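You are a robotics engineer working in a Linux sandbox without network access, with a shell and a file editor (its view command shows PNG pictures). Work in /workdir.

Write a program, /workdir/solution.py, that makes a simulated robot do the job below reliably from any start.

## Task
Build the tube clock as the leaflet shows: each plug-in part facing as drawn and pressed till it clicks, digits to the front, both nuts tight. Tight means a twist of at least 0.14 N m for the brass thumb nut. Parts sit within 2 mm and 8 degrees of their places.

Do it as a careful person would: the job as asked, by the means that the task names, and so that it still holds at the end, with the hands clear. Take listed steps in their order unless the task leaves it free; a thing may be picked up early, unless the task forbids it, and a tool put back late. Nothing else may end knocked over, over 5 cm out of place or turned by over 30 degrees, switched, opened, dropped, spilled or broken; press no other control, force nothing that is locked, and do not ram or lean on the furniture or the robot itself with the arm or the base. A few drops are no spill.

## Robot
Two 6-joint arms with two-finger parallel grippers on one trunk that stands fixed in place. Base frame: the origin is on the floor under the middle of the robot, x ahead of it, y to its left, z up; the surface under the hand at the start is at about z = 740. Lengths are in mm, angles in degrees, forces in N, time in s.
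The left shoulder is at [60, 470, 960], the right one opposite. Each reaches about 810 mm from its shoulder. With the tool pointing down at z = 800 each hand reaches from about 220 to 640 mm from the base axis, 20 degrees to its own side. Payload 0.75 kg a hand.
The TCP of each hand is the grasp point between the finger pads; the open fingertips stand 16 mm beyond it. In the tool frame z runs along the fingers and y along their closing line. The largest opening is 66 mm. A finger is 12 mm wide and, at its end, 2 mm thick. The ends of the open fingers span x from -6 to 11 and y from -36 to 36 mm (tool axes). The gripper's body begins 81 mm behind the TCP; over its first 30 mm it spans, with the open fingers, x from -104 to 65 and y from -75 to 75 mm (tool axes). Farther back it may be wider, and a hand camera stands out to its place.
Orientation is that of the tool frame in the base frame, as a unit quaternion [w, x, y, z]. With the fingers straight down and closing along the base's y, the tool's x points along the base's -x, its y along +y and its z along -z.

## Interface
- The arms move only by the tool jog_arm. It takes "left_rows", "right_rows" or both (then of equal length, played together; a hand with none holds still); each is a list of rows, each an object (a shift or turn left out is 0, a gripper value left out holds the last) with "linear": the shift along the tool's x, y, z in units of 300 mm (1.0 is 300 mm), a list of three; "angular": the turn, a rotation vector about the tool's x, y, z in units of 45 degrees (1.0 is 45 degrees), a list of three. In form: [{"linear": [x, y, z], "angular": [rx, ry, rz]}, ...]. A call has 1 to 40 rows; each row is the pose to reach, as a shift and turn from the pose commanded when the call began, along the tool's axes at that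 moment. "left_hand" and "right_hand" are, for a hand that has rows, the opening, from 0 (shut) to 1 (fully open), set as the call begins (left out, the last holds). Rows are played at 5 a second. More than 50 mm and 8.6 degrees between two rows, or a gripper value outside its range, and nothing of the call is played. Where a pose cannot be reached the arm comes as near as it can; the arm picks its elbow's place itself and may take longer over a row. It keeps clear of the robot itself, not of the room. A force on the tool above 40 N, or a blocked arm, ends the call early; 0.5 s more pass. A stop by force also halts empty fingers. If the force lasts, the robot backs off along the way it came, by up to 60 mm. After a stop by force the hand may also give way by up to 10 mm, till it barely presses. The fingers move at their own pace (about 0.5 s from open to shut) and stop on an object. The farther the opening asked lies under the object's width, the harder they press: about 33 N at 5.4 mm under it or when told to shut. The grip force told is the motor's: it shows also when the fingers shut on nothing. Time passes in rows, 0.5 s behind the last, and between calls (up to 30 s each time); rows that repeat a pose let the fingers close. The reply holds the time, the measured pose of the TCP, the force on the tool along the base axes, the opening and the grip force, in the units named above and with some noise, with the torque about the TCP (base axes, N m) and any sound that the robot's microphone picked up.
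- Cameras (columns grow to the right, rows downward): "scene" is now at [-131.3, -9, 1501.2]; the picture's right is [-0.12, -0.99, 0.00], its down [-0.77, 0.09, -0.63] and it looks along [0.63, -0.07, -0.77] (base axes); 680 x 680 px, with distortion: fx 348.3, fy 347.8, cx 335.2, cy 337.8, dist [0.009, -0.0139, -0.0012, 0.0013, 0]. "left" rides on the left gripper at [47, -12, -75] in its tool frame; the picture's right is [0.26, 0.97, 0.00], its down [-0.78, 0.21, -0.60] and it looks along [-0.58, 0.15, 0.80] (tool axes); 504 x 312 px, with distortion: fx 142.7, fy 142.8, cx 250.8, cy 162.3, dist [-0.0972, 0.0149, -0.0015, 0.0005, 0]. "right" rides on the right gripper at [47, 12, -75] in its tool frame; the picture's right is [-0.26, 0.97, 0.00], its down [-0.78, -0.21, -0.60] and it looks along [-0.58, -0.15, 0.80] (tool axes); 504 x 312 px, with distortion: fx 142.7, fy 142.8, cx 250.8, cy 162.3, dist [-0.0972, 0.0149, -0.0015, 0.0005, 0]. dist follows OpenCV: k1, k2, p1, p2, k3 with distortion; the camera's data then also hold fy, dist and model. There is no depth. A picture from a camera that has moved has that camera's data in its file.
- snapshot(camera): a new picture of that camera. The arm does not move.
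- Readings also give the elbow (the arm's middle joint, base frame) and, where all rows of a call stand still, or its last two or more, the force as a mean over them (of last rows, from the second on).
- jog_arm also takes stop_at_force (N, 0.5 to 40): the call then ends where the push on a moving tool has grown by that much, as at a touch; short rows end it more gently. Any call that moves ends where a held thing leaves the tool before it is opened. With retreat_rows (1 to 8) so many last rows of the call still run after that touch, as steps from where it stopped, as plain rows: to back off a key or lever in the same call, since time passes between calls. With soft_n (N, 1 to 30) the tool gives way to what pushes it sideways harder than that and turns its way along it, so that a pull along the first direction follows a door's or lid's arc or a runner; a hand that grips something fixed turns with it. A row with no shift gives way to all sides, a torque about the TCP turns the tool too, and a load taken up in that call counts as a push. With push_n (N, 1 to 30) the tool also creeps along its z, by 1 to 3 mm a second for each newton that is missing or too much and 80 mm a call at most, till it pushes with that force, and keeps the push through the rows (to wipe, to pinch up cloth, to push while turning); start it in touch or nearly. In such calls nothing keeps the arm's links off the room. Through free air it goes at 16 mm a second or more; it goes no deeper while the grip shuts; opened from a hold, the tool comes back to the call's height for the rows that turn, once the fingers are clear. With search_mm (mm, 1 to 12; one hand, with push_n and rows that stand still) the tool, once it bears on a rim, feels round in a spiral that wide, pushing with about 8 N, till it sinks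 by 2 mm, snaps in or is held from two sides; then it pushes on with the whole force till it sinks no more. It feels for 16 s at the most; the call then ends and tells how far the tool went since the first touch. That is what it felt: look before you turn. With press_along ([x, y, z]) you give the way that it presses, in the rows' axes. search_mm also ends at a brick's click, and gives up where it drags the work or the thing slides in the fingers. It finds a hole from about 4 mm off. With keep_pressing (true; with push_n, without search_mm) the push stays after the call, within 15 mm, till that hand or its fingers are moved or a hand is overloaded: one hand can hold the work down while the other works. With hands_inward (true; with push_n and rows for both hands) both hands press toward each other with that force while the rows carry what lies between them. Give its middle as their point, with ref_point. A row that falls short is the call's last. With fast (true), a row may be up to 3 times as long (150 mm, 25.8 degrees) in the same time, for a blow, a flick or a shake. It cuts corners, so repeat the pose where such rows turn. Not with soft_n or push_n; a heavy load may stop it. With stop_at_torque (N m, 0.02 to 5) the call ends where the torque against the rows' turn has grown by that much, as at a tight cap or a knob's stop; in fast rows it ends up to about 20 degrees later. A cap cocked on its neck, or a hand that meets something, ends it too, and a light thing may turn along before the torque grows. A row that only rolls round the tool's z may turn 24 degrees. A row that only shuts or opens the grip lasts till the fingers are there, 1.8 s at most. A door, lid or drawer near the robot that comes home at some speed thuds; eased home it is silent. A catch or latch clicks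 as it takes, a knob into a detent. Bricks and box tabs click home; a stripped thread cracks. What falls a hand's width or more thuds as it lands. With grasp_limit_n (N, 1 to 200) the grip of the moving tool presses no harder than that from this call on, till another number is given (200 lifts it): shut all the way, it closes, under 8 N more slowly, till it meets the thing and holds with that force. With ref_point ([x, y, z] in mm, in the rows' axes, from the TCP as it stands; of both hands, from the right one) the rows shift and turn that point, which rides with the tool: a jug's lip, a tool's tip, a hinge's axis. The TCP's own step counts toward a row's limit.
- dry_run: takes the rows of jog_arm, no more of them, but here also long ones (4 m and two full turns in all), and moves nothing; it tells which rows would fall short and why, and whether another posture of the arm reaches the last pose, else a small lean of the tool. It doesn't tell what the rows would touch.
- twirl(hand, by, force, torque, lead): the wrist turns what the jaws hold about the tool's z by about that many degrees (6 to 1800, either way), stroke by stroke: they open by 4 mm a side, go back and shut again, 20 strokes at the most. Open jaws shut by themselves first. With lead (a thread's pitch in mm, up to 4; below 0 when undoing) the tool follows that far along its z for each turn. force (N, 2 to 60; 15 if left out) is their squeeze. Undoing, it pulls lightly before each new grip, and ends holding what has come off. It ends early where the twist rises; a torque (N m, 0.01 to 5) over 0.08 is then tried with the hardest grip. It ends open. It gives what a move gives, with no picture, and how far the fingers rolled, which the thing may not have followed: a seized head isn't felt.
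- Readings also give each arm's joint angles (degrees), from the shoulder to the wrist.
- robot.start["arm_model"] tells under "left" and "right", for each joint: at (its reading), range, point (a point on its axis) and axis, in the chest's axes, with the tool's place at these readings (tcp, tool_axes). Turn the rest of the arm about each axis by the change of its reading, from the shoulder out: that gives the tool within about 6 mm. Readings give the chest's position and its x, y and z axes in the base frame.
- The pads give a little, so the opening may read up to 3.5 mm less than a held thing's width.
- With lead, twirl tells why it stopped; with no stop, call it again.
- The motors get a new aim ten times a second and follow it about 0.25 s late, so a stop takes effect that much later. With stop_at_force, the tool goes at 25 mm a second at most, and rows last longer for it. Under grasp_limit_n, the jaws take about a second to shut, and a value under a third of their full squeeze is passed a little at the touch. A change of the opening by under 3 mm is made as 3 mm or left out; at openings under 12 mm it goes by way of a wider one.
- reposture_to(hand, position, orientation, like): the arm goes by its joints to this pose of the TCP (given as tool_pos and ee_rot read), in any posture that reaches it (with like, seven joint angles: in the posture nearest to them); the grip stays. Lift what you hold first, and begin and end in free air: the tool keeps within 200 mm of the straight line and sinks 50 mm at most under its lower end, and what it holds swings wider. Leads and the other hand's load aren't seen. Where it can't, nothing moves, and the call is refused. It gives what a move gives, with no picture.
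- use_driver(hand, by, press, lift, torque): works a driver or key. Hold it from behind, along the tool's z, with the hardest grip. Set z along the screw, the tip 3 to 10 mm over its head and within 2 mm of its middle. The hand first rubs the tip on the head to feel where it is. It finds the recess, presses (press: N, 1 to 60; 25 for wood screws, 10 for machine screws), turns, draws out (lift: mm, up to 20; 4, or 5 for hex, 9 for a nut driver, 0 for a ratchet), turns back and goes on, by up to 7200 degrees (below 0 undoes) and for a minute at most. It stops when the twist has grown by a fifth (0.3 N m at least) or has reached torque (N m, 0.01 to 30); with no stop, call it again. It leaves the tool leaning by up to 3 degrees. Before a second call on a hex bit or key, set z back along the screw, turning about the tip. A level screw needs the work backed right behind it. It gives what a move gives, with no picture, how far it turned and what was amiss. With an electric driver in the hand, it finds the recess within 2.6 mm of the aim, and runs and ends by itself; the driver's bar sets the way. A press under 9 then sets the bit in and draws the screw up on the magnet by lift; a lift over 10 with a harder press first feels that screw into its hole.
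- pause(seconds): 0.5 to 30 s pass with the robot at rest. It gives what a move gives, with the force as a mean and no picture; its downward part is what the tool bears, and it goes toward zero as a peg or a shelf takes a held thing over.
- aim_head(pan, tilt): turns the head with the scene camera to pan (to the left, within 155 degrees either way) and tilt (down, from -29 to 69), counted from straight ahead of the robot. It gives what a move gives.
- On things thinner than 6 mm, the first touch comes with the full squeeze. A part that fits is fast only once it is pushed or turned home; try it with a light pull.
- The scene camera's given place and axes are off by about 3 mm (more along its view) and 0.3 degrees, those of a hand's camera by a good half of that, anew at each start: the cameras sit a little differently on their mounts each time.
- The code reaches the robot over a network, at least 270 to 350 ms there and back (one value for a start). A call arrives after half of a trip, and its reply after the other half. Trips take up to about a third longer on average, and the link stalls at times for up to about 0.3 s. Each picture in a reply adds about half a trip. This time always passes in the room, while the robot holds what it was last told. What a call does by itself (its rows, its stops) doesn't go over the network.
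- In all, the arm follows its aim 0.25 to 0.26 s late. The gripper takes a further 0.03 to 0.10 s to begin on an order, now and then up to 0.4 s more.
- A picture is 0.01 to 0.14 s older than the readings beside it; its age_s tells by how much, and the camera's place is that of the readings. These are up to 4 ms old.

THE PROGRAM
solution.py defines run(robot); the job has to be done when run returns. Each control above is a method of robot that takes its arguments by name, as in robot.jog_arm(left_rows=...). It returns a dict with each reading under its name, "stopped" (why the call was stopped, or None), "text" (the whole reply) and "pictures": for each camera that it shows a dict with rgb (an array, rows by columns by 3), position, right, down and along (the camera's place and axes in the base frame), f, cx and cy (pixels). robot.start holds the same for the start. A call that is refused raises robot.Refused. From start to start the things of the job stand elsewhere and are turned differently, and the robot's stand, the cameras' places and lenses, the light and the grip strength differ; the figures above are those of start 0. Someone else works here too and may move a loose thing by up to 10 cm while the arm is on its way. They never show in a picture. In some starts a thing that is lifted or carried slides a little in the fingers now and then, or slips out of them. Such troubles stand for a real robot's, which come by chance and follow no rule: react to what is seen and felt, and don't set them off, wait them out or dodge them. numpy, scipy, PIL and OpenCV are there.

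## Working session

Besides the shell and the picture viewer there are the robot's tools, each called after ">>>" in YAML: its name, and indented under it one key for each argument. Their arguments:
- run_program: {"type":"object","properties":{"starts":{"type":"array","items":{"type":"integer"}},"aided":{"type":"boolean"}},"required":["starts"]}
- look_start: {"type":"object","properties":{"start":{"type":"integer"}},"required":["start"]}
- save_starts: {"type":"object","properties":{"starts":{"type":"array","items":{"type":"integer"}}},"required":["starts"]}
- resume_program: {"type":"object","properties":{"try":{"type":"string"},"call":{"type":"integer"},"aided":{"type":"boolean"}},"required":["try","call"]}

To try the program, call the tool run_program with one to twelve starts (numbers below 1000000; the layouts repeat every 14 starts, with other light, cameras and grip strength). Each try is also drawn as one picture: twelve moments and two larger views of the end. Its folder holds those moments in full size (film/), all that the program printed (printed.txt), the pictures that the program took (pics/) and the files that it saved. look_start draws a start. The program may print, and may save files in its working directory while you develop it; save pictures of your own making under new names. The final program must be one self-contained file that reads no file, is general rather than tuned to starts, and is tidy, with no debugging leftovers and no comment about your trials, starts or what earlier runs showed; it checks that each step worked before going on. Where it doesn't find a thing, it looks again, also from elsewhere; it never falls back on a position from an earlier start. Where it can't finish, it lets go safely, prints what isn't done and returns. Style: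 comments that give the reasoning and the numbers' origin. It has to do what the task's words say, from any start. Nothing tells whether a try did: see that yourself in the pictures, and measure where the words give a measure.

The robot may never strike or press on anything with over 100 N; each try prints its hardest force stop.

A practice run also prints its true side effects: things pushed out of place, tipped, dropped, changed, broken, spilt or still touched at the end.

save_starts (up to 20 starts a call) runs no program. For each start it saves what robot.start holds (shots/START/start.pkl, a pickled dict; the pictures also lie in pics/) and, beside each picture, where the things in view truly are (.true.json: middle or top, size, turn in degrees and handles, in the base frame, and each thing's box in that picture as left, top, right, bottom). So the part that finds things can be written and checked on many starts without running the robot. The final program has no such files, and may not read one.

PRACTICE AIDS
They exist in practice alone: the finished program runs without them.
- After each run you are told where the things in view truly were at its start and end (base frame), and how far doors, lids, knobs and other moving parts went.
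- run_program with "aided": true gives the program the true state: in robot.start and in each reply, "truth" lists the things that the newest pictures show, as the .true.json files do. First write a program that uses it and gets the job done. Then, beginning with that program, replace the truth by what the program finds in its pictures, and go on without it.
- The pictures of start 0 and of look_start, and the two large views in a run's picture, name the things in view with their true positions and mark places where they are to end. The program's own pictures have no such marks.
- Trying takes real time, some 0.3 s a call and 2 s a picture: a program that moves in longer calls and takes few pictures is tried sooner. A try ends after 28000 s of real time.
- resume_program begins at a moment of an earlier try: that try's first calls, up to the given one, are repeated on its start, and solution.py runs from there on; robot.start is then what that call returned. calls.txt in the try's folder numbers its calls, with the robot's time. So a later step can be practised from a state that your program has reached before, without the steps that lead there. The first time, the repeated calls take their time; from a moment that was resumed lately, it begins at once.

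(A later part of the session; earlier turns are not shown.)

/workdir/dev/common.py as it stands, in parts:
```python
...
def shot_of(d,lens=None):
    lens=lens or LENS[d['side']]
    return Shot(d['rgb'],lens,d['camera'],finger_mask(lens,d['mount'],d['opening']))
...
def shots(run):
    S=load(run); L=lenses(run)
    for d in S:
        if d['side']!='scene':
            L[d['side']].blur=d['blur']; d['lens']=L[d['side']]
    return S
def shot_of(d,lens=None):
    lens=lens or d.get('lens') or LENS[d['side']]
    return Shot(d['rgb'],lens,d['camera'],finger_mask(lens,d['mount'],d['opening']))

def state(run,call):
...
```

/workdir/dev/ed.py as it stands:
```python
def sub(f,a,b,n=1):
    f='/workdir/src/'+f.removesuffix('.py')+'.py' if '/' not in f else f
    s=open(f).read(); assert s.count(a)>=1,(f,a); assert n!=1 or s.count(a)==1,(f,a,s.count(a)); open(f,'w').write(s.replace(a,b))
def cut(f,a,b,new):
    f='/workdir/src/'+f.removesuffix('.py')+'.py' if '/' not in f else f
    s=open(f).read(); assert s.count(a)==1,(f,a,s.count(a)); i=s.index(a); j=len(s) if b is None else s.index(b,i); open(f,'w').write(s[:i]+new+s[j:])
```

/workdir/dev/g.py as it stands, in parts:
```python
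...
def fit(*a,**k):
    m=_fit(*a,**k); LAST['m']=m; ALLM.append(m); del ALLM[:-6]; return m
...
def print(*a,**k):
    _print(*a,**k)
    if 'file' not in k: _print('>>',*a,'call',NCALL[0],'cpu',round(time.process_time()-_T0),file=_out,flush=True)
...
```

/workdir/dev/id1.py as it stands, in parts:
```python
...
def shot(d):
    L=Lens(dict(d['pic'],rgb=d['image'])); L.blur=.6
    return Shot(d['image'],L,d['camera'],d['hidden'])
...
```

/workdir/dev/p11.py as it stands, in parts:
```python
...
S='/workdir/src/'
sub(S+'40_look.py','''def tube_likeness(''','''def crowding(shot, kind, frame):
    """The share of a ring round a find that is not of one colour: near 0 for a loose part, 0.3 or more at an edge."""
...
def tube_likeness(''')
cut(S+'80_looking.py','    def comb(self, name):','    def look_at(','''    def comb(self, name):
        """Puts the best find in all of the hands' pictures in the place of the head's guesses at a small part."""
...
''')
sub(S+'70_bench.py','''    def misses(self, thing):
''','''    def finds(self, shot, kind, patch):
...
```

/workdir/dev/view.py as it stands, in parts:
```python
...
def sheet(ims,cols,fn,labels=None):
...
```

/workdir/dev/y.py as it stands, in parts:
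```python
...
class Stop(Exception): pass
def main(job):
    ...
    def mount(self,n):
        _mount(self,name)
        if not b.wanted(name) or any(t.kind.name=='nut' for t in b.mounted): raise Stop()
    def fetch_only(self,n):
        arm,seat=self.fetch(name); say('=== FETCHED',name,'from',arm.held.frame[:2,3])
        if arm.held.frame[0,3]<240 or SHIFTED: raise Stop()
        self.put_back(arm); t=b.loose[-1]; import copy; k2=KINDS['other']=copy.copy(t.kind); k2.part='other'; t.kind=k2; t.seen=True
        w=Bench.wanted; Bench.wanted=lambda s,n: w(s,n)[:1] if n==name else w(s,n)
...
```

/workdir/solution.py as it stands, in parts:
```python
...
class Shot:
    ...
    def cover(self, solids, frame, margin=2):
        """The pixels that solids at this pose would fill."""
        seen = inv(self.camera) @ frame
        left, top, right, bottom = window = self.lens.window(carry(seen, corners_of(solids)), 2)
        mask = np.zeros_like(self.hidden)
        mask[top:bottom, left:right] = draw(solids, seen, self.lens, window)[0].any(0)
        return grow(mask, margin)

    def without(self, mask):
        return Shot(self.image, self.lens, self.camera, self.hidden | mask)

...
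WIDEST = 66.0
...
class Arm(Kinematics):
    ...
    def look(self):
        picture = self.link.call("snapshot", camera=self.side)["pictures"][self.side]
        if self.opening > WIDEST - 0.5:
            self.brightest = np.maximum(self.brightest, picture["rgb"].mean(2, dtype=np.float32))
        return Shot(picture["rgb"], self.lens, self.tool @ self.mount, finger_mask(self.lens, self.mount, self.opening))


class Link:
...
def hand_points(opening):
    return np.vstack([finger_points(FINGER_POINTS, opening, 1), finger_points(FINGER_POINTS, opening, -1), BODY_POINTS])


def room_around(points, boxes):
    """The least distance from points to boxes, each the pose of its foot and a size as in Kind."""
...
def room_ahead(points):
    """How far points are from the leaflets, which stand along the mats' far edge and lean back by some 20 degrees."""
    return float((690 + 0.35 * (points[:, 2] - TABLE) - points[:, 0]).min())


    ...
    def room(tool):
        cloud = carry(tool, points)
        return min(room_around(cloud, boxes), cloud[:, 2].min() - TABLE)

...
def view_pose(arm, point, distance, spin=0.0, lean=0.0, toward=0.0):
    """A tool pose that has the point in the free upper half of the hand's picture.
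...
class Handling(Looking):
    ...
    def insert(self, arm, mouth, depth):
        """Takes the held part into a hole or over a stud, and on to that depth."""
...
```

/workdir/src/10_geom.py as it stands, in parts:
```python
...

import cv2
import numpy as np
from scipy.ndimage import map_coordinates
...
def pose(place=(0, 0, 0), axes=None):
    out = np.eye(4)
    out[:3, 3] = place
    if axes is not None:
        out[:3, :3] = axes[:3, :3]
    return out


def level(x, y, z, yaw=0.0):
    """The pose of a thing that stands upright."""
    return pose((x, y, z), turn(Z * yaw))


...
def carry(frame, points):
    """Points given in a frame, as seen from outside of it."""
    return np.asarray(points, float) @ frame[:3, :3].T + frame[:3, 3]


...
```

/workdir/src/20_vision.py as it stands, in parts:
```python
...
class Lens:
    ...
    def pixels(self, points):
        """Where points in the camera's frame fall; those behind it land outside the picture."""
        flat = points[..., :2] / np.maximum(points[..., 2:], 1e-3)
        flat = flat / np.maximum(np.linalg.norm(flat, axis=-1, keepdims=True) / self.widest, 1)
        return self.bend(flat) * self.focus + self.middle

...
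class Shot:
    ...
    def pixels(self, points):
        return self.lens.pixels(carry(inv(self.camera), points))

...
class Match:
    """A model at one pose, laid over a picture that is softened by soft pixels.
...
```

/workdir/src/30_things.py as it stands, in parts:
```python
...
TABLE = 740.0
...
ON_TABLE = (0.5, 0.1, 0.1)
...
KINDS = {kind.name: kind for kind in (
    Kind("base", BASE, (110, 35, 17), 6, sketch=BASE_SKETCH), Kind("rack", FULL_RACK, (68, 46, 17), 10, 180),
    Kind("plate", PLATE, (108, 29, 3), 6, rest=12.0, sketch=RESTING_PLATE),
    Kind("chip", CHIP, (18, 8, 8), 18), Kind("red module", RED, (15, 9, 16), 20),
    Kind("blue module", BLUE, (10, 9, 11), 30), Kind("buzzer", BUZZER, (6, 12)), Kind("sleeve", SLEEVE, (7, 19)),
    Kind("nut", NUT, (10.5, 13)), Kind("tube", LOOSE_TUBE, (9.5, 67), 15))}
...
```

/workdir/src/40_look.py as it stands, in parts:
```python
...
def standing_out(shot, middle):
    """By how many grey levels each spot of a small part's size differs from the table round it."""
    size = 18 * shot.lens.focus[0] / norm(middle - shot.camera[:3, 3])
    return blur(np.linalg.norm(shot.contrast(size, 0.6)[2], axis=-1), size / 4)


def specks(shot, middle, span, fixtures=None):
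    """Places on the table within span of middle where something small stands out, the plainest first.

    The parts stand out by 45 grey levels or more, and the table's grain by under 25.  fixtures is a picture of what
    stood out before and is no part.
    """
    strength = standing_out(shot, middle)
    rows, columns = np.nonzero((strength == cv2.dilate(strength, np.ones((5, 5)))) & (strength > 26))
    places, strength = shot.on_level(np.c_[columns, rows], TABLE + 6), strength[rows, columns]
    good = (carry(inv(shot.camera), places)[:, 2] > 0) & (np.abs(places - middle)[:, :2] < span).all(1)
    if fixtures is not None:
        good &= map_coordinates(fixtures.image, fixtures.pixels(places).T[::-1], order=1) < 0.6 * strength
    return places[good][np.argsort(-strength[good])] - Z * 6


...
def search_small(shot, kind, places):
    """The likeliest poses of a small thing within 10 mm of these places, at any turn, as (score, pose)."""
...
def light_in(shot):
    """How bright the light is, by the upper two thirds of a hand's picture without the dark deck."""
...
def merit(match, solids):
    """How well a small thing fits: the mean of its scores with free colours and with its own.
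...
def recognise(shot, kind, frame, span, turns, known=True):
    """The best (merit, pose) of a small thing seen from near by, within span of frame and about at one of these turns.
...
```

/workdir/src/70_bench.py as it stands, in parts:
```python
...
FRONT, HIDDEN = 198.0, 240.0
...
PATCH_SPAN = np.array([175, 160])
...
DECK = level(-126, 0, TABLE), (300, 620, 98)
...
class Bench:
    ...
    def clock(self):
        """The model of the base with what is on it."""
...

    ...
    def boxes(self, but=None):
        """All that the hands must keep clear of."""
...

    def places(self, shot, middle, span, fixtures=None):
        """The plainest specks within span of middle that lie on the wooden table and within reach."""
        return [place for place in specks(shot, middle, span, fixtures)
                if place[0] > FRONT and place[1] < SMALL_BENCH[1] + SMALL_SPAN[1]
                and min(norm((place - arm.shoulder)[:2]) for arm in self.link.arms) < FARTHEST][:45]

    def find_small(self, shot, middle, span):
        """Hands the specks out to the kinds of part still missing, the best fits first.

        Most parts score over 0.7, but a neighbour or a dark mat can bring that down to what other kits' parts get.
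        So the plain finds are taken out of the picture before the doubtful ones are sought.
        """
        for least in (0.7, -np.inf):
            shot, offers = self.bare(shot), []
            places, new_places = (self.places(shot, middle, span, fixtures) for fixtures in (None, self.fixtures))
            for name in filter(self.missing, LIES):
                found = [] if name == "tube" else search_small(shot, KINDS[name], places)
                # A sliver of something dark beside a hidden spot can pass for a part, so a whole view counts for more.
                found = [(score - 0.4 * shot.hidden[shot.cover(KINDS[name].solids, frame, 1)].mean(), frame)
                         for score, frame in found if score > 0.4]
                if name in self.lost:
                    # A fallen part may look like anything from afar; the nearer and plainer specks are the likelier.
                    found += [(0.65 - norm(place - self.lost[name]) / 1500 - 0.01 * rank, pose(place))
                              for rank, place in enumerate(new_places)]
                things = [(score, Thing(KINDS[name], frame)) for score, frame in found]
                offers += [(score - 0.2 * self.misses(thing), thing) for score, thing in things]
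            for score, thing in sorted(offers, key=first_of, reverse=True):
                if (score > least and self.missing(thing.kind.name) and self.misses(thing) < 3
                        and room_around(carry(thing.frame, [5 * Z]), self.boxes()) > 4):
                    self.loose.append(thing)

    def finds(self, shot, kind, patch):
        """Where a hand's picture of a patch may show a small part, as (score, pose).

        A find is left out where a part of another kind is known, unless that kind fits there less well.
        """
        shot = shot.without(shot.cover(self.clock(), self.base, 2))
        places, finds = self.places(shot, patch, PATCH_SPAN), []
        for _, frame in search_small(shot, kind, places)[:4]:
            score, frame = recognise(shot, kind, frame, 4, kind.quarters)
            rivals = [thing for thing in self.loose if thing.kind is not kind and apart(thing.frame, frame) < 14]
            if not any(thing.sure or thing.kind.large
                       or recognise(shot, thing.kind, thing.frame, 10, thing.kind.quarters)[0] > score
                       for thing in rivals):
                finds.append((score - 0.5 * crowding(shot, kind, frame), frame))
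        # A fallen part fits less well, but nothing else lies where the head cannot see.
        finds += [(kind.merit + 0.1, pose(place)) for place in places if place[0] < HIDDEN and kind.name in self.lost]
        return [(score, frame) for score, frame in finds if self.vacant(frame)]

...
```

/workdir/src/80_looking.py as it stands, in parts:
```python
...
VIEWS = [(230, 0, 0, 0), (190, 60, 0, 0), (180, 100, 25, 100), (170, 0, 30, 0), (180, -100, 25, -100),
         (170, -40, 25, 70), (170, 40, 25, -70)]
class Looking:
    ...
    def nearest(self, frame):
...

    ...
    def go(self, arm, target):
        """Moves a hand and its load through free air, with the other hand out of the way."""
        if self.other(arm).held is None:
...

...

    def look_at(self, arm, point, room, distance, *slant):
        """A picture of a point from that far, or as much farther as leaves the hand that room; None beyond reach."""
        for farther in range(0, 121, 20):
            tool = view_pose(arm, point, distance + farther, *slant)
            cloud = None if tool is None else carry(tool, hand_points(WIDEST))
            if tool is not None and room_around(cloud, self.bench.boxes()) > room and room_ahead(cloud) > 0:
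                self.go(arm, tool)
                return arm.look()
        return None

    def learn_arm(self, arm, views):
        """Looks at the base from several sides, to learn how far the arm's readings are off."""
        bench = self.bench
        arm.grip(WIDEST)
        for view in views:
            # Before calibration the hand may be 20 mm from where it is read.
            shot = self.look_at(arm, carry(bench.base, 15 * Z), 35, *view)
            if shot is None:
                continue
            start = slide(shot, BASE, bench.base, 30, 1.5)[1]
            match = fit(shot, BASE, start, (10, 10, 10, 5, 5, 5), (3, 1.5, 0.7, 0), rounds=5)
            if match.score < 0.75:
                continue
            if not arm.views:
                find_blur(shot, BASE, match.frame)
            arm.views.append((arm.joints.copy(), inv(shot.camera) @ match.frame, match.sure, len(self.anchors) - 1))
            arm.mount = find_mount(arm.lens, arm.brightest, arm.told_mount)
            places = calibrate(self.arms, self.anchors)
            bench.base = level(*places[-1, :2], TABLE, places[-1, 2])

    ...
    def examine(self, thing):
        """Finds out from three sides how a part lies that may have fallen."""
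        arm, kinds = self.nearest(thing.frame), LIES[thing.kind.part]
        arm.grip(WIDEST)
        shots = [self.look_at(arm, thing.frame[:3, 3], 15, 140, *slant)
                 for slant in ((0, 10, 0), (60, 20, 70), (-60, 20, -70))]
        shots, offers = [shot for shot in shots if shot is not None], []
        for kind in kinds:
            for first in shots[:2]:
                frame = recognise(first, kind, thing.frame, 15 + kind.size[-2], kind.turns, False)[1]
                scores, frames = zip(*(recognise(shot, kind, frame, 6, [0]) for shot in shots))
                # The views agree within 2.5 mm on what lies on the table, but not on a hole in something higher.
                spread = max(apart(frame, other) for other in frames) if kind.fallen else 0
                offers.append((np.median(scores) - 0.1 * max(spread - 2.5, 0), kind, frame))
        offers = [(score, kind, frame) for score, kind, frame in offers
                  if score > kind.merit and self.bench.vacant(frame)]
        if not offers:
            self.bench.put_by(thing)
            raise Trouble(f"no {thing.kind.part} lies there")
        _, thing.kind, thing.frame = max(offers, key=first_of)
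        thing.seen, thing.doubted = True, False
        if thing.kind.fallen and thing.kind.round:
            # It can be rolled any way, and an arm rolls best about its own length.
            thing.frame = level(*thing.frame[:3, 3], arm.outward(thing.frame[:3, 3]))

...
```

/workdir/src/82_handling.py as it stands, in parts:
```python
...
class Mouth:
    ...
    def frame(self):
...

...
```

```bash
cd /workdir; for s in 48 59 62 86; do echo "##### $s"; sed -n '/=== PUT\|natural/,$p' runs/071_start$s/out.txt | grep -v "^ *line\|base #\|^   call\|^   press\|^survey\|in _run_code\|== recover\|  lies\|gripped\|   table" | cut -c1-150 | head -52; done; grep -h "plan chip\|took chip" runs/071_start62/out.txt
```

```text
##### 48
=== PUT buzzer 219.81 -215.69
  plan buzzer [394.0 -39.9] 0.0 right lean 10 roll 0 w 12 to [219.8 -215.7] leeway 21.74 22.3
   loose #24 buzzer 0.98 moved [-1.5 0.1 0.0] err [2.4 0.1 0.0]
   loose #25 buzzer 0.97 moved [0.5 0.5 0.0] err [3.0 0.6 0.0]
  took buzzer open 10.5 grip 33.1 call 92
  plan buzzer [558.8 -523.7] 0.0 right lean -0 roll -0 w 12 to [323.3 -129.0] leeway 23.64 36.55
>> Trouble: the buzzer is not where it was. call 107 cpu 63
  plan buzzer [491.7 -524.8] 0.0 right lean -0 roll -0 w 12 to [323.4 -129.0] leeway 33.52 36.55
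   loose #30 buzzer 0.56 moved [19.0 -9.6 0.0] err [291.7 -318.5 0.0]
>> Trouble: the buzzer is not where it was. call 116 cpu 68
== comb buzzer 120 #32
comb found #44 [('[220.7 -214.4]', '[220.7 -214.4]')]
  examined #47 buzzer [220.6 -214.5] 
  plan buzzer [220.6 -214.5] 0.0 right lean 10 roll 0 w 12 to [323.4 -129.0] leeway 21.0 27.06
>> Trouble: the buzzer is not where it was. call 176 cpu 85
  examined #52 buzzer [279.1 -204.9] err [1.1 0.1 0.0]
  plan buzzer [279.1 -204.9] -0.0 right lean -0 roll -0 w 12 to [323.3 -129.0] leeway 28.4 36.55
   loose #53 buzzer 0.97 moved [-0.1 0.4 0.0] err [1.0 0.5 0.0]
   loose #54 buzzer 0.98 moved [0.2 -0.2 -0.0] err [1.2 0.3 0.0]
  took buzzer open 10.5 grip 32.9 call 205
=== FETCHED buzzer from [279.3 -204.6]
== comb buzzer 214 #55
comb found #67 [('[204.9 -294.2 0.0]', '[493.9 -545.2]')]
>> Trouble: no buzzer lies there. call 263 cpu 102
>> Trouble: no buzzer lies there. call 274 cpu 108
== comb buzzer 278 #75
comb found #87 [('[214.1 -346.1 0.0]', '[503.1 -597.1]')]
>> Trouble: no buzzer lies there. call 327 cpu 122
>> Trouble: no buzzer lies there. call 338 cpu 128
== comb buzzer 342 #95
comb found #107 [('[204.1 -320.2 0.0]', '[493.1 -571.2]')]
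>> Trouble: no buzzer lies there. call 391 cpu 142
>> Trouble: no buzzer lies there. call 402 cpu 149
  File "solution.py", line 3144, in run   File "solution.py", line 3199, in main   File "solution.py", line 2987, in finish   File "solution.py", line
##### 59
=== PUT chip 220.45 -82.66
  plan chip [598.3 -462.9] -72.0 right lean 10 roll -0 w 16.0 to [220.5 -82.7] leeway 14.76 33.58
   loose #19 chip 0.69 moved [4.8 1.0 7.4] err [2.1 2.1 0.0] -0.6
   loose #20 chip 0.75 moved [-0.3 0.2 0.9] err [1.9 2.2 0.0] 0.2
  took chip open 14.4 grip 29.7 call 69
  plan chip [332.7 274.7] -162.0 left lean -0 roll -0 w 16 to [367.3 89.4] leeway 25.43 27.96
   loose #23 chip 0.70 moved [1.6 2.6 -18.3] err [114.4 362.3 0.0] 178.7
  plan chip [334.4 277.3] 179.72 left lean -0 roll -0 w 16 to [367.3 89.4] leeway 26.41 28.66
   loose #24 chip 0.86 moved [-4.7 -6.1 -179.5] err [109.6 356.2 0.0] -0.8
  plan chip [329.6 271.2] 0.19 left lean -0 roll -0 w 16 to [367.3 89.4] leeway 26.34 27.96
   loose #25 chip 0.85 moved [-0.8 -0.1 179.2] err [108.9 356.0 0.0] 178.4
  plan chip [328.9 271.0] 179.38 left lean -0 roll -0 w 16 to [367.3 89.4] leeway 26.22 28.66
   loose #26 chip 0.86 moved [-0.7 0.5 -0.0] err [108.2 356.5 0.0] 178.3
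   loose #27 chip 0.81 moved [0.5 -0.6 0.8] err [108.7 355.9 0.0] 179.1
>> Trouble: the chip is not square between the fingers. call 104 cpu 60
  examined #31 chip [341.2 286.1] err [121.2 371.1 0.0] 89.1
  plan chip [341.2 286.1] 90.12 left lean -0 roll -0 w 16 to [367.3 89.4] leeway 25.6 27.95
   loose #32 chip 0.70 moved [3.1 -5.3 178.7] err [124.3 365.7 0.0] -92.2
  plan chip [344.3 280.7] -91.19 left lean -0 roll -0 w 16 to [367.3 89.4] leeway 27.17 27.95
   loose #33 chip 0.83 moved [-11.8 1.4 90.3] err [112.5 367.2 0.0] -1.9
  plan chip [332.5 282.2] -0.92 left lean 5 roll -0 w 16 to [367.3 89.4] leeway 20.26 29.95
   loose #34 chip 0.86 moved [7.6 -0.2 -90.2] err [120.1 367.0 0.0] -92.1
  plan chip [340.1 282.0] -91.08 left lean -0 roll -0 w 16 to [367.3 89.4] leeway 26.68 27.95
   loose #35 chip 0.81 moved [-8.5 0.3 90.4] err [111.6 367.3 0.0] -1.7
>> Trouble: no steady view of the chip. call 127 cpu 80
== comb chip 131 #36
comb found #48 [('[0.9 3.6 0.0] -0.3', '[220.9 -81.4]')]
>> Trouble: no chip lies there. call 183 cpu 132
  examined #55 chip [341.9 285.0] err [121.9 370.0 0.0] 89.3
  plan chip [341.9 285.0] 90.28 left lean 5 roll -0 w 16 to [367.3 89.4] leeway 28.22 29.95
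   loose #56 chip 0.61 moved [2.8 -4.9 179.6] err [124.7 365.1 0.0] -91.2
  plan chip [344.7 280.1] -90.17 left lean 5 roll -0 w 16 to [367.3 89.4] leeway 23.76 29.95
   loose #57 chip 0.83 moved [-12.8 4.3 89.0] err [111.9 369.4 0.0] -2.2
  plan chip [331.9 284.4] -1.17 left lean -0 roll -0 w 16 to [367.3 89.4] leeway 25.05 27.95
   loose #58 chip 0.83 moved [8.7 -1.8 90.1] err [120.6 367.5 0.0] 87.9
  plan chip [340.6 282.5] 88.91 left lean 5 roll -0 w 16 to [367.3 89.4] leeway 28.24 29.95
   loose #59 chip 0.67 moved [3.6 -2.6 -180.0] err [124.3 364.9 0.0] -92.1
>> Trouble: no steady view of the chip. call 206 cpu 151
== comb chip 210 #60
comb found #72 [('[-7.3 -106.8 0.0] -1.0', '[212.7 -191.8]')]
>> Trouble: no chip lies there. call 260 cpu 200
>> Trouble: no chip lies there. call 271 cpu 217
== comb chip 275 #80
comb found #92 [('[-9.6 -154.1 0.0] -1.0', '[210.4 -239.1]')]
>> Trouble: no chip lies there. call 326 cpu 280
  examined #99 fallen chip [425.6 270.5] err [205.6 355.5] tilt 0 z [740.0, 748.0]
  plan fallen chip [425.6 270.5] 179.22 left lean 45 roll -0 w 36.0 to [371.9 -154.0] leeway 28.85 1.77
>> Trouble: the fallen chip is not where it was. call 340 cpu 306
== comb chip 344 #101
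comb found #113 [('[-6.3 37.0 0.0] -1.0', '[213.7 -48.0]')]
>> Trouble: no chip lies there. call 395 cpu 368
  File "solution.py", line 3144, in run   File "solution.py", line 3199, in main   File "solution.py", line 2987, in finish   File "solution.py", line
##### 62
=== PUT buzzer 208.16 -202.86
  plan buzzer [390.3 -42.2] 0.0 right lean 15 roll -0 w 12 to [208.2 -202.9] leeway 21.12 26.22
   loose #27 buzzer 0.97 moved [-0.0 -0.3 -0.0] err [0.3 -2.5 0.0]
   loose #28 buzzer 0.97 moved [-0.1 0.1 0.0] err [0.2 -2.3 0.0]
  took buzzer open 10.4 grip 33.4 call 117
  plan buzzer [788.8 -564.0] 0.0 none
  plan buzzer [788.8 -564.0] 0.0 none
>> Trouble: the buzzer is out of reach. call 128 cpu 67
  examined #32 fallen buzzer [783.2 -577.7] err [575.2 -377.7] tilt 0 z [740.0, 752.0]
  plan fallen buzzer [783.2 -577.7] 62.25 none
  plan fallen buzzer [783.2 -577.7] 62.25 none
>> Trouble: the fallen buzzer is out of reach. call 132 cpu 75
>> Trouble: no buzzer lies there. call 141 cpu 80
  examined #37 fallen buzzer [781.1 -577.6] err [573.1 -377.6] tilt 0 z [740.0, 752.0]
  plan fallen buzzer [781.1 -577.6] 61.43 none
  plan fallen buzzer [781.1 -577.6] 61.43 none
>> Trouble: the fallen buzzer is out of reach. call 148 cpu 89
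>> Trouble: no buzzer lies there. call 157 cpu 93
== comb buzzer 161 #41
comb found #53 [('[208.7 -201.3]', '[208.7 -201.3]')]
  examined #56 buzzer [208.0 -201.3] 
  plan buzzer [208.0 -201.3] 0.0 right lean 10 roll -0 w 12 to [317.3 -87.5] leeway 24.21 34.33
   loose #57 buzzer 0.97 moved [0.3 0.3 0.0] err [0.3 -1.0 0.0]
   loose #58 buzzer 0.94 moved [0.0 -0.3 0.0] err [0.4 -1.3 0.0]
  took buzzer open 10.4 grip 33.2 call 227
=== FETCHED buzzer from [208.4 -201.3]
##### 86
=== PUT red module 212.56 -135.39
  plan red module [536.0 -104.9] 20.0 right lean 15 roll -0 w 18.0 to [212.6 -135.4] leeway 12.87 27.0
   loose #24 red module 0.91 moved [3.4 -1.3 -3.1] err [-0.6 1.8 0.0] -1.1
   loose #25 red module 0.92 moved [0.1 -0.0 0.5] err [-0.5 1.8 0.0] -0.5
  took red module open 17.2 grip 30.1 call 97
  plan red module [539.6 -520.1] -20.0 right lean -0 roll -0 w 18 to [362.1 -14.4] leeway 25.99 17.2
>> Trouble: the red module is not where it was. call 111 cpu 64
  plan red module [785.6 -556.9] 160.0 none
  plan red module [785.6 -556.9] 160.0 none
>> Trouble: the red module is out of reach. call 115 cpu 75
>> Trouble: no red module lies there. call 121 cpu 93
== comb red module 125 #33
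comb found #45 [('[-1.7 1.5 -0.5] -0.1', '[212.3 -133.5]')]
  examined #48 red module [212.4 -134.7] err [-1.6 0.3 -0.5] 0.3
  plan red module [212.4 -134.7] -164.75 right lean 15 roll -0 w 18 to [362.1 -14.4] leeway 26.93 6.43
   loose #49 red module 0.85 moved [0.4 0.5 -0.8] err [-1.2 0.8 -0.5] -0.6
   loose #50 red module 0.75 moved [-0.2 0.0 0.8] err [-1.3 0.9 -0.5] 0.2
  took red module open 17.2 grip 29.8 call 196
=== FETCHED red module from [213.0 -134.1]
  plan chip [351.2 17.7] 72.0 left lean -0 roll -0 w 16.0 to [415.0 75.0] leeway 16.61 17.78
  took chip open 14.4 grip 32.5 call 38
```

```bash
cd /workdir/dev; export OMP_NUM_THREADS=1; grep "lies #51" ../runs/071_start59/out.txt; cat > c7.py <<'E'
from common import *
S=shots('071_start59'); ims=[];lab=[]
for k,p in ((49,(221,-81)),(50,(221,-81)),(51,(221,-81)),(62,(212.7,-191.8)),(82,(210.4,-239.1)),(104,(213.7,-48))):
    d=S[k]; sh=shot_of(d); im=d['rgb'].copy(); c=sh.pixels(np.array([*p,746.])); cv2.circle(im,(int(c[0]),int(c[1])),25,(255,0,255),1); ims.append(im); lab.append(f"#{k} {d['camera'][:3,3].round()}")
    if k<60:
        kind=KINDS['chip']; m=fit(sh,kind.solids,level(221,-81.4,TABLE,1),(4,4,*ON_TABLE,10),(2,1,0)); plain=Match(m.shot,kind.solids,m.frame,1.2,stiff=1e5)
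        print(m.score,plain.score,m.shown,m.frame[:2,3],plain.gain,light_in(sh),merit(m,kind.solids),recognise(sh,kind,level(221,-81.4,TABLE,1),23,kind.turns,False))
    else:
        st=standing_out(sh,np.array([250,p[1],TABLE])); print(st[int(c[1])-2:int(c[1])+3,int(c[0])-2:int(c[0])+3].max())
sheet(ims,3,'/workdir/v/a.png',lab)
E
python c7.py
```

```text
  lies #51 
0.7296050488948822 -0.08795976638793945 1.0 [221.81 -82.02] 2.2261713 1.3954023 0.3208226412534714 (0.3285514563322067, array([[  1.  ,  -0.02,   0.  , 221.8 ],
       [  0.02,   1.  ,   0.  , -82.02],
       [  0.  ,   0.  ,   1.  , 740.  ],
       [  0.  ,   0.  ,   0.  ,   1.  ]]))
0.9070698246359825 0.7834117263555527 1.0 [221.89 -82.89] 1.8098838 1.4114943 0.8452407754957676 (0.8468617759644985, array([[  1.  ,  -0.  ,   0.  , 221.92],
       [  0.  ,   1.  ,   0.  , -82.85],
       [  0.  ,   0.  ,   1.  , 740.  ],
       [  0.  ,   0.  ,   0.  ,   1.  ]]))
0.5392408967018127 -0.212385892868042 1.0 [221.08 -81.65] 1.0805135 0.9275862 0.16342750191688538 (0.6040138266980648, array([[ -0.  ,  -1.  ,   0.  , 222.59],
       [  1.  ,  -0.  ,   0.  , -60.27],
       [  0.  ,   0.  ,   1.  , 740.  ],
       [  0.  ,   0.  ,   0.  ,   1.  ]]))
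27.487034
27.659424
32.501633
```

View /workdir/v/a.png

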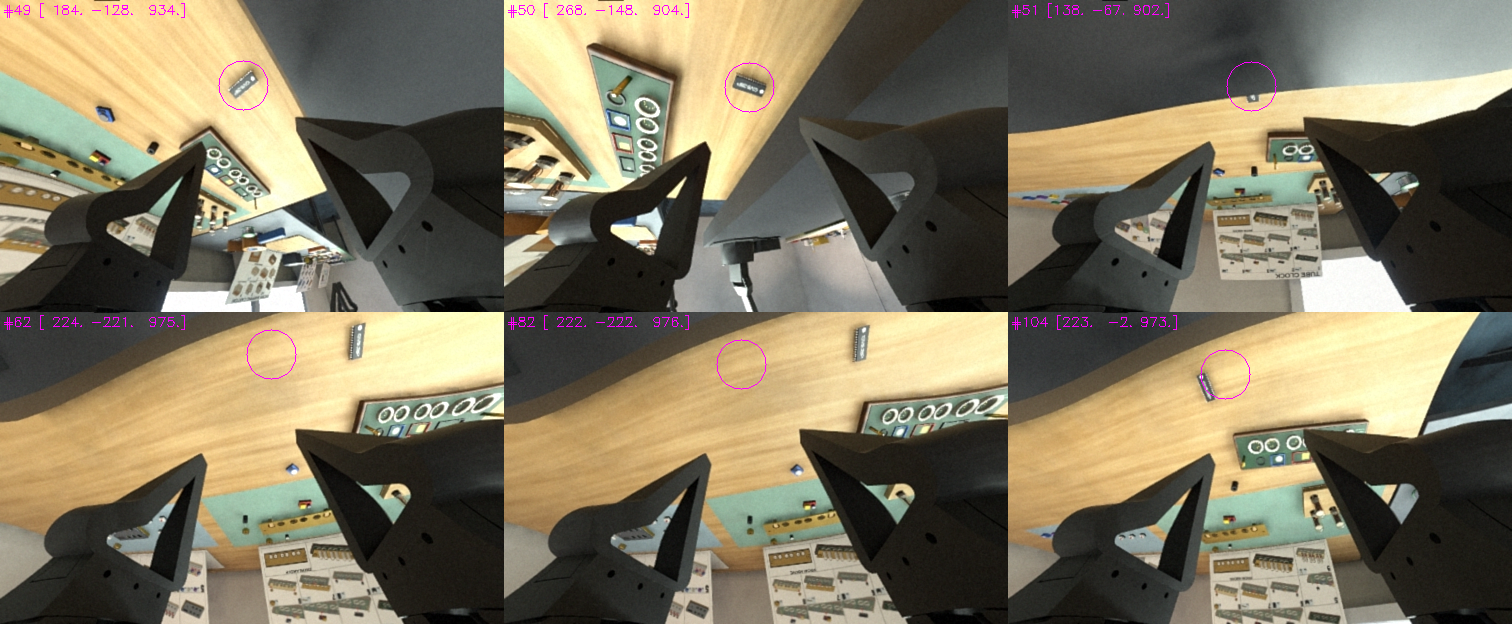

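```bash
cd /workdir/dev; export OMP_NUM_THREADS=1; sed -n 1,40p ../src/10_geom.py; cat > p12.py <<'E'
from ed import *
sub('40_look.py','def specks(shot, middle, span, fixtures=None):','def specks(shot, middle, span, fixtures=None, least=26):')
sub('40_look.py',"& (strength > 26))","& (strength > least))")
sub('70_bench.py','''    def places(self, shot, middle, span, fixtures=None):''','''    def places(self, shot, middle, span, **sieve):''')
sub('70_bench.py','''for place in specks(shot, middle, span, fixtures)
''','''for place in specks(shot, middle, span, **sieve)
''')
sub('70_bench.py','''            places, new_places = (self.places(shot, middle, span, fixtures) for fixtures in (None, self.fixtures))
''','''            places, new_places = self.places(shot, middle, span), self.places(shot, middle, span, fixtures=self.fixtures)
'''.replace("places, new_places = self.places(shot, middle, span), self.places(shot, middle, span, fixtures=self.fixtures)","places, new_places = (self.places(shot, middle, span, fixtures=known) for known in (None, self.fixtures))"))
sub('70_bench.py','''        shot = shot.without(shot.cover(self.clock(), self.base, 2))
        places, finds = self.places(shot, patch, PATCH_SPAN), []
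        for _, frame in search_small(shot, kind, places)[:4]:
''','''        shot, finds = shot.without(shot.cover(self.clock(), self.base, 2)), []
        for _, frame in search_small(shot, kind, self.places(shot, patch, PATCH_SPAN))[:4]:
''')
sub('70_bench.py','''        # A fallen part fits less well, but nothing else lies where the head cannot see.
        finds += [(kind.merit + 0.1, pose(place)) for place in places if place[0] < HIDDEN and kind.name in self.lost]
''','''        if kind.name in self.lost:
            # A fallen part fits less well, but nothing else stands out so plainly where the head cannot see.
            finds += [(kind.merit + 0.1, pose(place))
                      for place in self.places(shot, patch, PATCH_SPAN, least=45) if place[0] < HIDDEN]
''')
cut('80_looking.py','    def look_at(','    def learn_arm(','''    def look_at(self, arm, point, room, distance, *slant):
        """A picture of a point from that far, or as much farther as leaves the hand that room.

        There is none beyond reach, nor where the deck would hide a part at that point.
        """
        for farther in range(0, 121, 20):
            tool = view_pose(arm, point, distance + farther, *slant)
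            if tool is None or room_around(np.linspace(point, (tool @ arm.mount)[:3, 3], 30), [DECK]) < 6:
                continue
            cloud = carry(tool, hand_points(WIDEST))
            if room_around(cloud, self.bench.boxes()) > room and room_ahead(cloud) > 0:
                self.go(arm, tool)
                return arm.look()
        return None

''')
sub('80_looking.py','''        shots = [self.look_at(arm, thing.frame[:3, 3], 15, 140, *slant)
                 for slant in ((0, 10, 0), (60, 20, 70), (-60, 20, -70))]
        shots, offers = [shot for shot in shots if shot is not None], []
''','''        views = (self.look_at(arm, thing.frame[:3, 3], 15, 140, *slant)
                 for slant in ((0, 10, 0), (60, 20, 70), (-60, 20, -70), (30, -10, 0), (90, 0, 0)))
        shots, offers = list(islice(filter(None, views), 3)), []
''')
sub('10_geom.py','import cv2\n','from itertools import islice\n\nimport cv2\n')
E
python p12.py; cat > c8.py <<'E'
from common import *
# does the deck test take any calibration view away, and how many views does examine get along the strip?
job=state('071_start59',131); b=job.bench
job.go=lambda *a:None
for a in job.arms: a.look=lambda:1
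for base in (level(290,-60,TABLE,-80),level(300,-20,TABLE,-90),level(290,40,TABLE,-100),level(270,0,TABLE,-90)):
    b.base=base; b.loose=[]
    for a in job.arms:
        r=[int(bool(job.look_at(a,carry(base,15*Z),35,*v))) for v in VIEWS]
        s=[round(room_around(np.linspace(carry(base,15*Z),(view_pose(a,carry(base,15*Z),*v)@a.mount)[:3,3],30),[DECK])) if view_pose(a,carry(base,15*Z),*v) is not None else None for v in VIEWS]
        print(base[:2,3],a.side,r,s)
for x in (203,215,235):
    print(x,[''.join(str(int(bool(job.look_at(job.nearest(level(x,y,TABLE)),np.array([x,y,TABLE]),15,140,*s)))) for s in ((0, 10, 0), (60, 20, 70), (-60, 20, -70), (30, -10, 0), (90, 0, 0))) for y in (-400,-250,-100,-20,50,150,250)])
E
python c8.py; cd ..; dev/build.sh; awk 'length>120' solution.py; python - <<'E'
import sys; sys.path.insert(0,'/workdir/dev')
from ed import *
sub('/workdir/dev/y.py',"if arm.held.frame[0,3]<240 or SHIFTED: raise Stop()","raise Stop()")
E
dev/build.sh dev/g.py dev/y.py; python -m py_compile solution.py && echo ok
```

```text
"""Builds the tube clock as its leaflet shows.

The order is the leaflet's: chip, red module, blue module, buzzer, two sleeves, cover plate, two nuts, six tubes.

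The parts have about half a millimetre of play, while the arms' readings are some millimetres and degrees off.  So:

* The head camera finds the things by laying their models over its picture.
* Each arm is calibrated on the clock's base, which is then set where both arms reach all of it.
* Before a part goes in, the hand's camera measures it and the base in one picture, so that the arm's errors cancel.
* The part is let down lightly, a little aside each time, till it sinks in, and is pressed till the click is heard.
* A nut is run down by strokes of the wrist, and tightened to a torque stop while the other hand holds the clock.

Each step is checked by sight, feel or sound.  One that fails raises Trouble: then the hands are cleared, the bench is
surveyed anew, a fallen part is stood up again, and the work goes on with what is left.

Lengths are in mm, angles in degrees, forces in N and torques in N m.
"""

import cv2
import numpy as np
from scipy.ndimage import map_coordinates
from scipy.optimize import least_squares
from scipy.spatial.distance import cdist
from scipy.spatial.transform import Rotation


class Trouble(Exception):
    """A step went wrong in a way that another try may mend."""


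# ----------------------------------------------------------------------------
# Poses.  A pose, or frame, is a 4 x 4 matrix; a step is a shift followed by a
# rotation vector, six numbers in all.
# ----------------------------------------------------------------------------

X, Y, Z = np.eye(3)


def turn(vector):
    """The 3 x 3 matrix of a rotation vector."""
[290. -60.] left [1, 1, 1, 1, 1, 1, 1] [102, 105, 68, 78, 116, 65, 116]
[290. -60.] right [1, 1, 1, 1, 1, 1, 1] [104, 115, 116, 71, 75, 116, 64]
[300. -20.] left [1, 1, 1, 1, 1, 1, 1] [115, 115, 81, 84, 126, 73, 126]
[300. -20.] right [1, 1, 1, 1, 1, 1, 1] [115, 126, 126, 82, 83, 126, 73]
[290.  40.] left [1, 1, 1, 1, 1, 1, 1] [105, 105, 74, 73, 116, 64, 116]
[290.  40.] right [1, 1, 1, 1, 1, 1, 1] [105, 116, 116, 77, 71, 116, 65]
[270.   0.] left [1, 1, 1, 1, 1, 1, 1] [85, 85, 52, 59, 96, 47, 96]
[270.   0.] right [1, 1, 1, 1, 1, 1, 1] [85, 96, 96, 59, 52, 96, 47]
203 ['00011', '11011', '11011', '11011', '10111', '10111', '10111']
215 ['00111', '11011', '11011', '11011', '10111', '10111', '10111']
235 ['01111', '11111', '11111', '11111', '11111', '11111', '11111']
ok
```

>>> run_program:
  starts: [59,45]
  aided: true

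```text
start 59: the program ran to its end; ended at 385 s after 148 calls; force stops 0; side effects: none; picture: runs/072_start59/film.png
truly, at the start (base frame, mm): clock base middle [342.0, 34.0, 764.0], turned -97.0 degrees; gold cover plate middle [581.0, -183.0, 753.0], turned -87.0 degrees; black sleeve middle [531.0, -321.0, 749.0], turned -61.0 degrees; black sleeve middle [402.0, -107.0, 749.0], turned -158.0 degrees; controller chip middle [601.0, -464.0, 744.0], turned -64.0 degrees; red power module middle [513.0, -164.0, 748.0], turned 82.0 degrees; blue timer module middle [401.0, -186.0, 746.0], turned -144.0 degrees; brass thumb nut middle [591.0, -337.0, 746.0], turned -116.0 degrees; brass thumb nut middle [668.0, -280.0, 746.0], turned -100.0 degrees; digit tube middle [472.0, 145.0, 778.0], turned -83.0 degrees; digit tube middle [471.0, 99.0, 778.0], turned -105.0 degrees; digit tube middle [470.0, 53.0, 778.0], turned -66.0 degrees; digit tube middle [524.0, 144.0, 778.0], turned -96.0 degrees; digit tube middle [523.0, 98.0, 778.0], turned -79.0 degrees; digit tube middle [522.0, 52.0, 778.0], turned -119.0 degrees; tube rack middle [497.0, 99.0, 748.0], turned -91.0 degrees
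truly, at the end (base frame, mm): clock base middle [342.0, 34.0, 764.0], turned -97.0 degrees; gold cover plate middle [581.0, -183.0, 753.0], turned -87.0 degrees; black sleeve middle [531.0, -321.0, 749.0], turned -61.0 degrees; black sleeve middle [402.0, -107.0, 749.0], turned -158.0 degrees; controller chip middle [601.0, -464.0, 744.0], turned -64.0 degrees; red power module middle [513.0, -164.0, 748.0], turned 82.0 degrees; blue timer module middle [401.0, -186.0, 746.0], turned -144.0 degrees; round buzzer middle [316.0, 220.0, 746.0], turned 69.0 degrees; brass thumb nut middle [591.0, -337.0, 746.0], turned -116.0 degrees; brass thumb nut middle [668.0, -280.0, 746.0], turned -100.0 degrees; digit tube middle [472.0, 145.0, 778.0], turned -83.0 degrees; digit tube middle [471.0, 99.0, 778.0], turned -105.0 degrees; digit tube middle [470.0, 53.0, 778.0], turned -66.0 degrees; digit tube middle [524.0, 144.0, 778.0], turned -96.0 degrees; digit tube middle [523.0, 98.0, 778.0], turned -79.0 degrees; digit tube middle [522.0, 52.0, 778.0], turned -119.0 degrees

start 45: the program ran to its end; ended at 878 s after 298 calls; force stops 0; side effects: none; picture: runs/072_start45/film.png
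truly, at the start (base frame, mm): clock base middle [342.0, 34.0, 764.0], turned -97.0 degrees; gold cover plate middle [581.0, -183.0, 753.0], turned -87.0 degrees; black sleeve middle [531.0, -321.0, 749.0], turned -61.0 degrees; black sleeve middle [402.0, -107.0, 749.0], turned -158.0 degrees; controller chip middle [602.0, -464.0, 744.0], turned -64.0 degrees; red power module middle [513.0, -164.0, 748.0], turned 82.0 degrees; blue timer module middle [401.0, -186.0, 746.0], turned -144.0 degrees; brass thumb nut middle [591.0, -337.0, 746.0], turned -116.0 degrees; brass thumb nut middle [668.0, -279.0, 746.0], turned -100.0 degrees; digit tube middle [472.0, 146.0, 778.0], turned -83.0 degrees; digit tube middle [471.0, 100.0, 778.0], turned -105.0 degrees; digit tube middle [470.0, 54.0, 778.0], turned -66.0 degrees; digit tube middle [524.0, 144.0, 778.0], turned -96.0 degrees; digit tube middle [523.0, 98.0, 778.0], turned -79.0 degrees; digit tube middle [522.0, 52.0, 778.0], turned -119.0 degrees; tube rack middle [497.0, 99.0, 748.0], turned -91.0 degrees
truly, at the end (base frame, mm): clock base middle [342.0, 34.0, 764.0], turned -97.0 degrees; gold cover plate middle [581.0, -183.0, 753.0], turned -87.0 degrees; black sleeve middle [531.0, -321.0, 749.0], turned -61.0 degrees; black sleeve middle [402.0, -107.0, 749.0], turned -158.0 degrees; red power module middle [513.0, -164.0, 748.0], turned 82.0 degrees; blue timer module middle [289.0, -228.0, 746.0], turned -119.0 degrees; brass thumb nut middle [591.0, -337.0, 746.0], turned -116.0 degrees; brass thumb nut middle [668.0, -279.0, 746.0], turned -100.0 degrees; digit tube middle [472.0, 146.0, 778.0], turned -83.0 degrees; digit tube middle [471.0, 100.0, 778.0], turned -105.0 degrees; digit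 tube middle [470.0, 54.0, 778.0], turned -66.0 degrees; digit tube middle [524.0, 144.0, 778.0], turned -96.0 degrees; digit tube middle [523.0, 98.0, 778.0], turned -79.0 degrees; digit tube middle [522.0, 52.0, 778.0], turned -119.0 degrees; cover rest middle [581.0, -183.0, 746.0], turned -89.0 degrees; green solder spool middle [542.0, 340.0, 754.0], turned -75.0 degrees
Trouble: no steady view of the blue module.
Trouble: no steady view of the blue module.
Trouble: the blue module is not where it was.
Trouble: the blue module is not where it was.
```

```bash
cd /workdir; for s in 59 45; do echo "##### $s"; sed -n '/=== PUT\|natural/,$p' runs/072_start$s/out.txt | grep "===\|comb\|Trouble\|examined\|File" | cut -c1-150 | head -30; done
```

```text
##### 59
=== PUT buzzer 208.84 100.5
== comb buzzer 85 #22
comb found #34 [('[208.3 101.6]', '[208.3 101.6]')]
=== FETCHED buzzer from [209.6 101.9]
##### 45
=== PUT blue module 211.42 -227.12
>> Trouble: no steady view of the blue module. call 91 cpu 64
  examined #30 blue module [338.9 271.1] err [126.9 500.1 -0.5] -163.5
>> Trouble: no steady view of the blue module. call 116 cpu 88
== comb blue module 120 #36
comb found #48 [('[211.8 -227.1]', '[211.8 -227.1]')]
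  examined #51 blue module [211.7 -227.9] err [-0.3 1.1 -0.5] -1.2
>> Trouble: the blue module is not where it was. call 175 cpu 143
  examined #57 blue module [339.3 274.9] err [127.3 503.9 -0.5] -164.2
>> Trouble: the blue module is not where it was. call 199 cpu 163
== comb blue module 203 #62
comb found #74 [('[212.0 -227.3]', '[212.0 -227.3]')]
  examined #77 blue module [212.1 -227.8] err [0.1 1.2 -0.5] -0.7
=== FETCHED blue module from [293.8 -225.7]
```

```bash
cd /workdir; ls; ls src dev | head -120; cat dev/build.sh
```

```text
__pycache__
dev
pics
runs
shots
solution.py
src
src_old_039
src_old_047
src_old_050
src_old_055
src_old_057
src_old_060
src_old_063
src_old_066
src_old_067
src_old_068
src_old_069
start0
v
dev:
b1.py
b2.py
b3.py
b4.py
ba.pkl
ba1.py
ba2.py
ba3.pkl
ba3.py
ba4.py
baseP.pkl
baseP0.pkl
baseP1.pkl
basefit.pkl
basefit.py
basefit2.py
basefit3.py
basefit4.py
build.sh
c1.py
c2.py
c3.py
c4.py
c5.py
c6.py
c7.py
c8.py
chk.py
chk2.py
clean_066.py
clean_067.py
close.pkl
comb0.pkl
comb1.pkl
common.py
d1.py
d2.py
d3.py
d4.py
d5.py
d6.py
d7.py
d8.py
d9.py
det.py
e1.py
e10.py
e11.py
e12.py
e13.py
e14.py
e15.py
e16.py
e17.py
e2.py
e3.py
e4.py
e5.py
e6.py
e7.py
e8.py
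e9.py
ed.py
fing.pkl
fingers.py
fingers2.py
fingers3.py
g.py
gam.py
gam2.py
gr.py
gr2.py
h.py
id.pkl
id0.py
id1.pkl
id1.py
id2.py
j1.py
j2.py
j3.py
j4.py
k1.py
kin1.pkl
kin1.py
kin2.py
kin3.py
l1.py
l2.py
lay.py
lib0.py
m1.py
m10.py
m2.py
m3.py
m4.py
m5.py
m6.py
m7.py
m8.py
m9.py
mv.py
mv2.py
mv3.py
mv4.py
neg.pkl
o1.txt
o2.txt
ov.py
p1.py
p10.py
p11.py
p12.py
p9.py
parts.py
pl.py
pl.sh
pl2.py
pln.py
#!/bin/bash
cd /workdir; cat src/[0-9]*.py "$@" > solution.py
```

```bash
cd /workdir; cp -r src src_old_073; dev/build.sh; grep -c "dev harness" solution.py; grep -n "open(" solution.py | head; awk 'length>120' solution.py | wc -l; python -m py_compile solution.py && echo ok; cp solution.py dev/clean_073.py; wc -l solution.py; diff dev/clean_067.py solution.py | wc -l; grep -n -i -E "truth|start [0-9]|run [0-9]|trial|debug" solution.py | head
```

```text
0
0
ok
3011 solution.py
173
```

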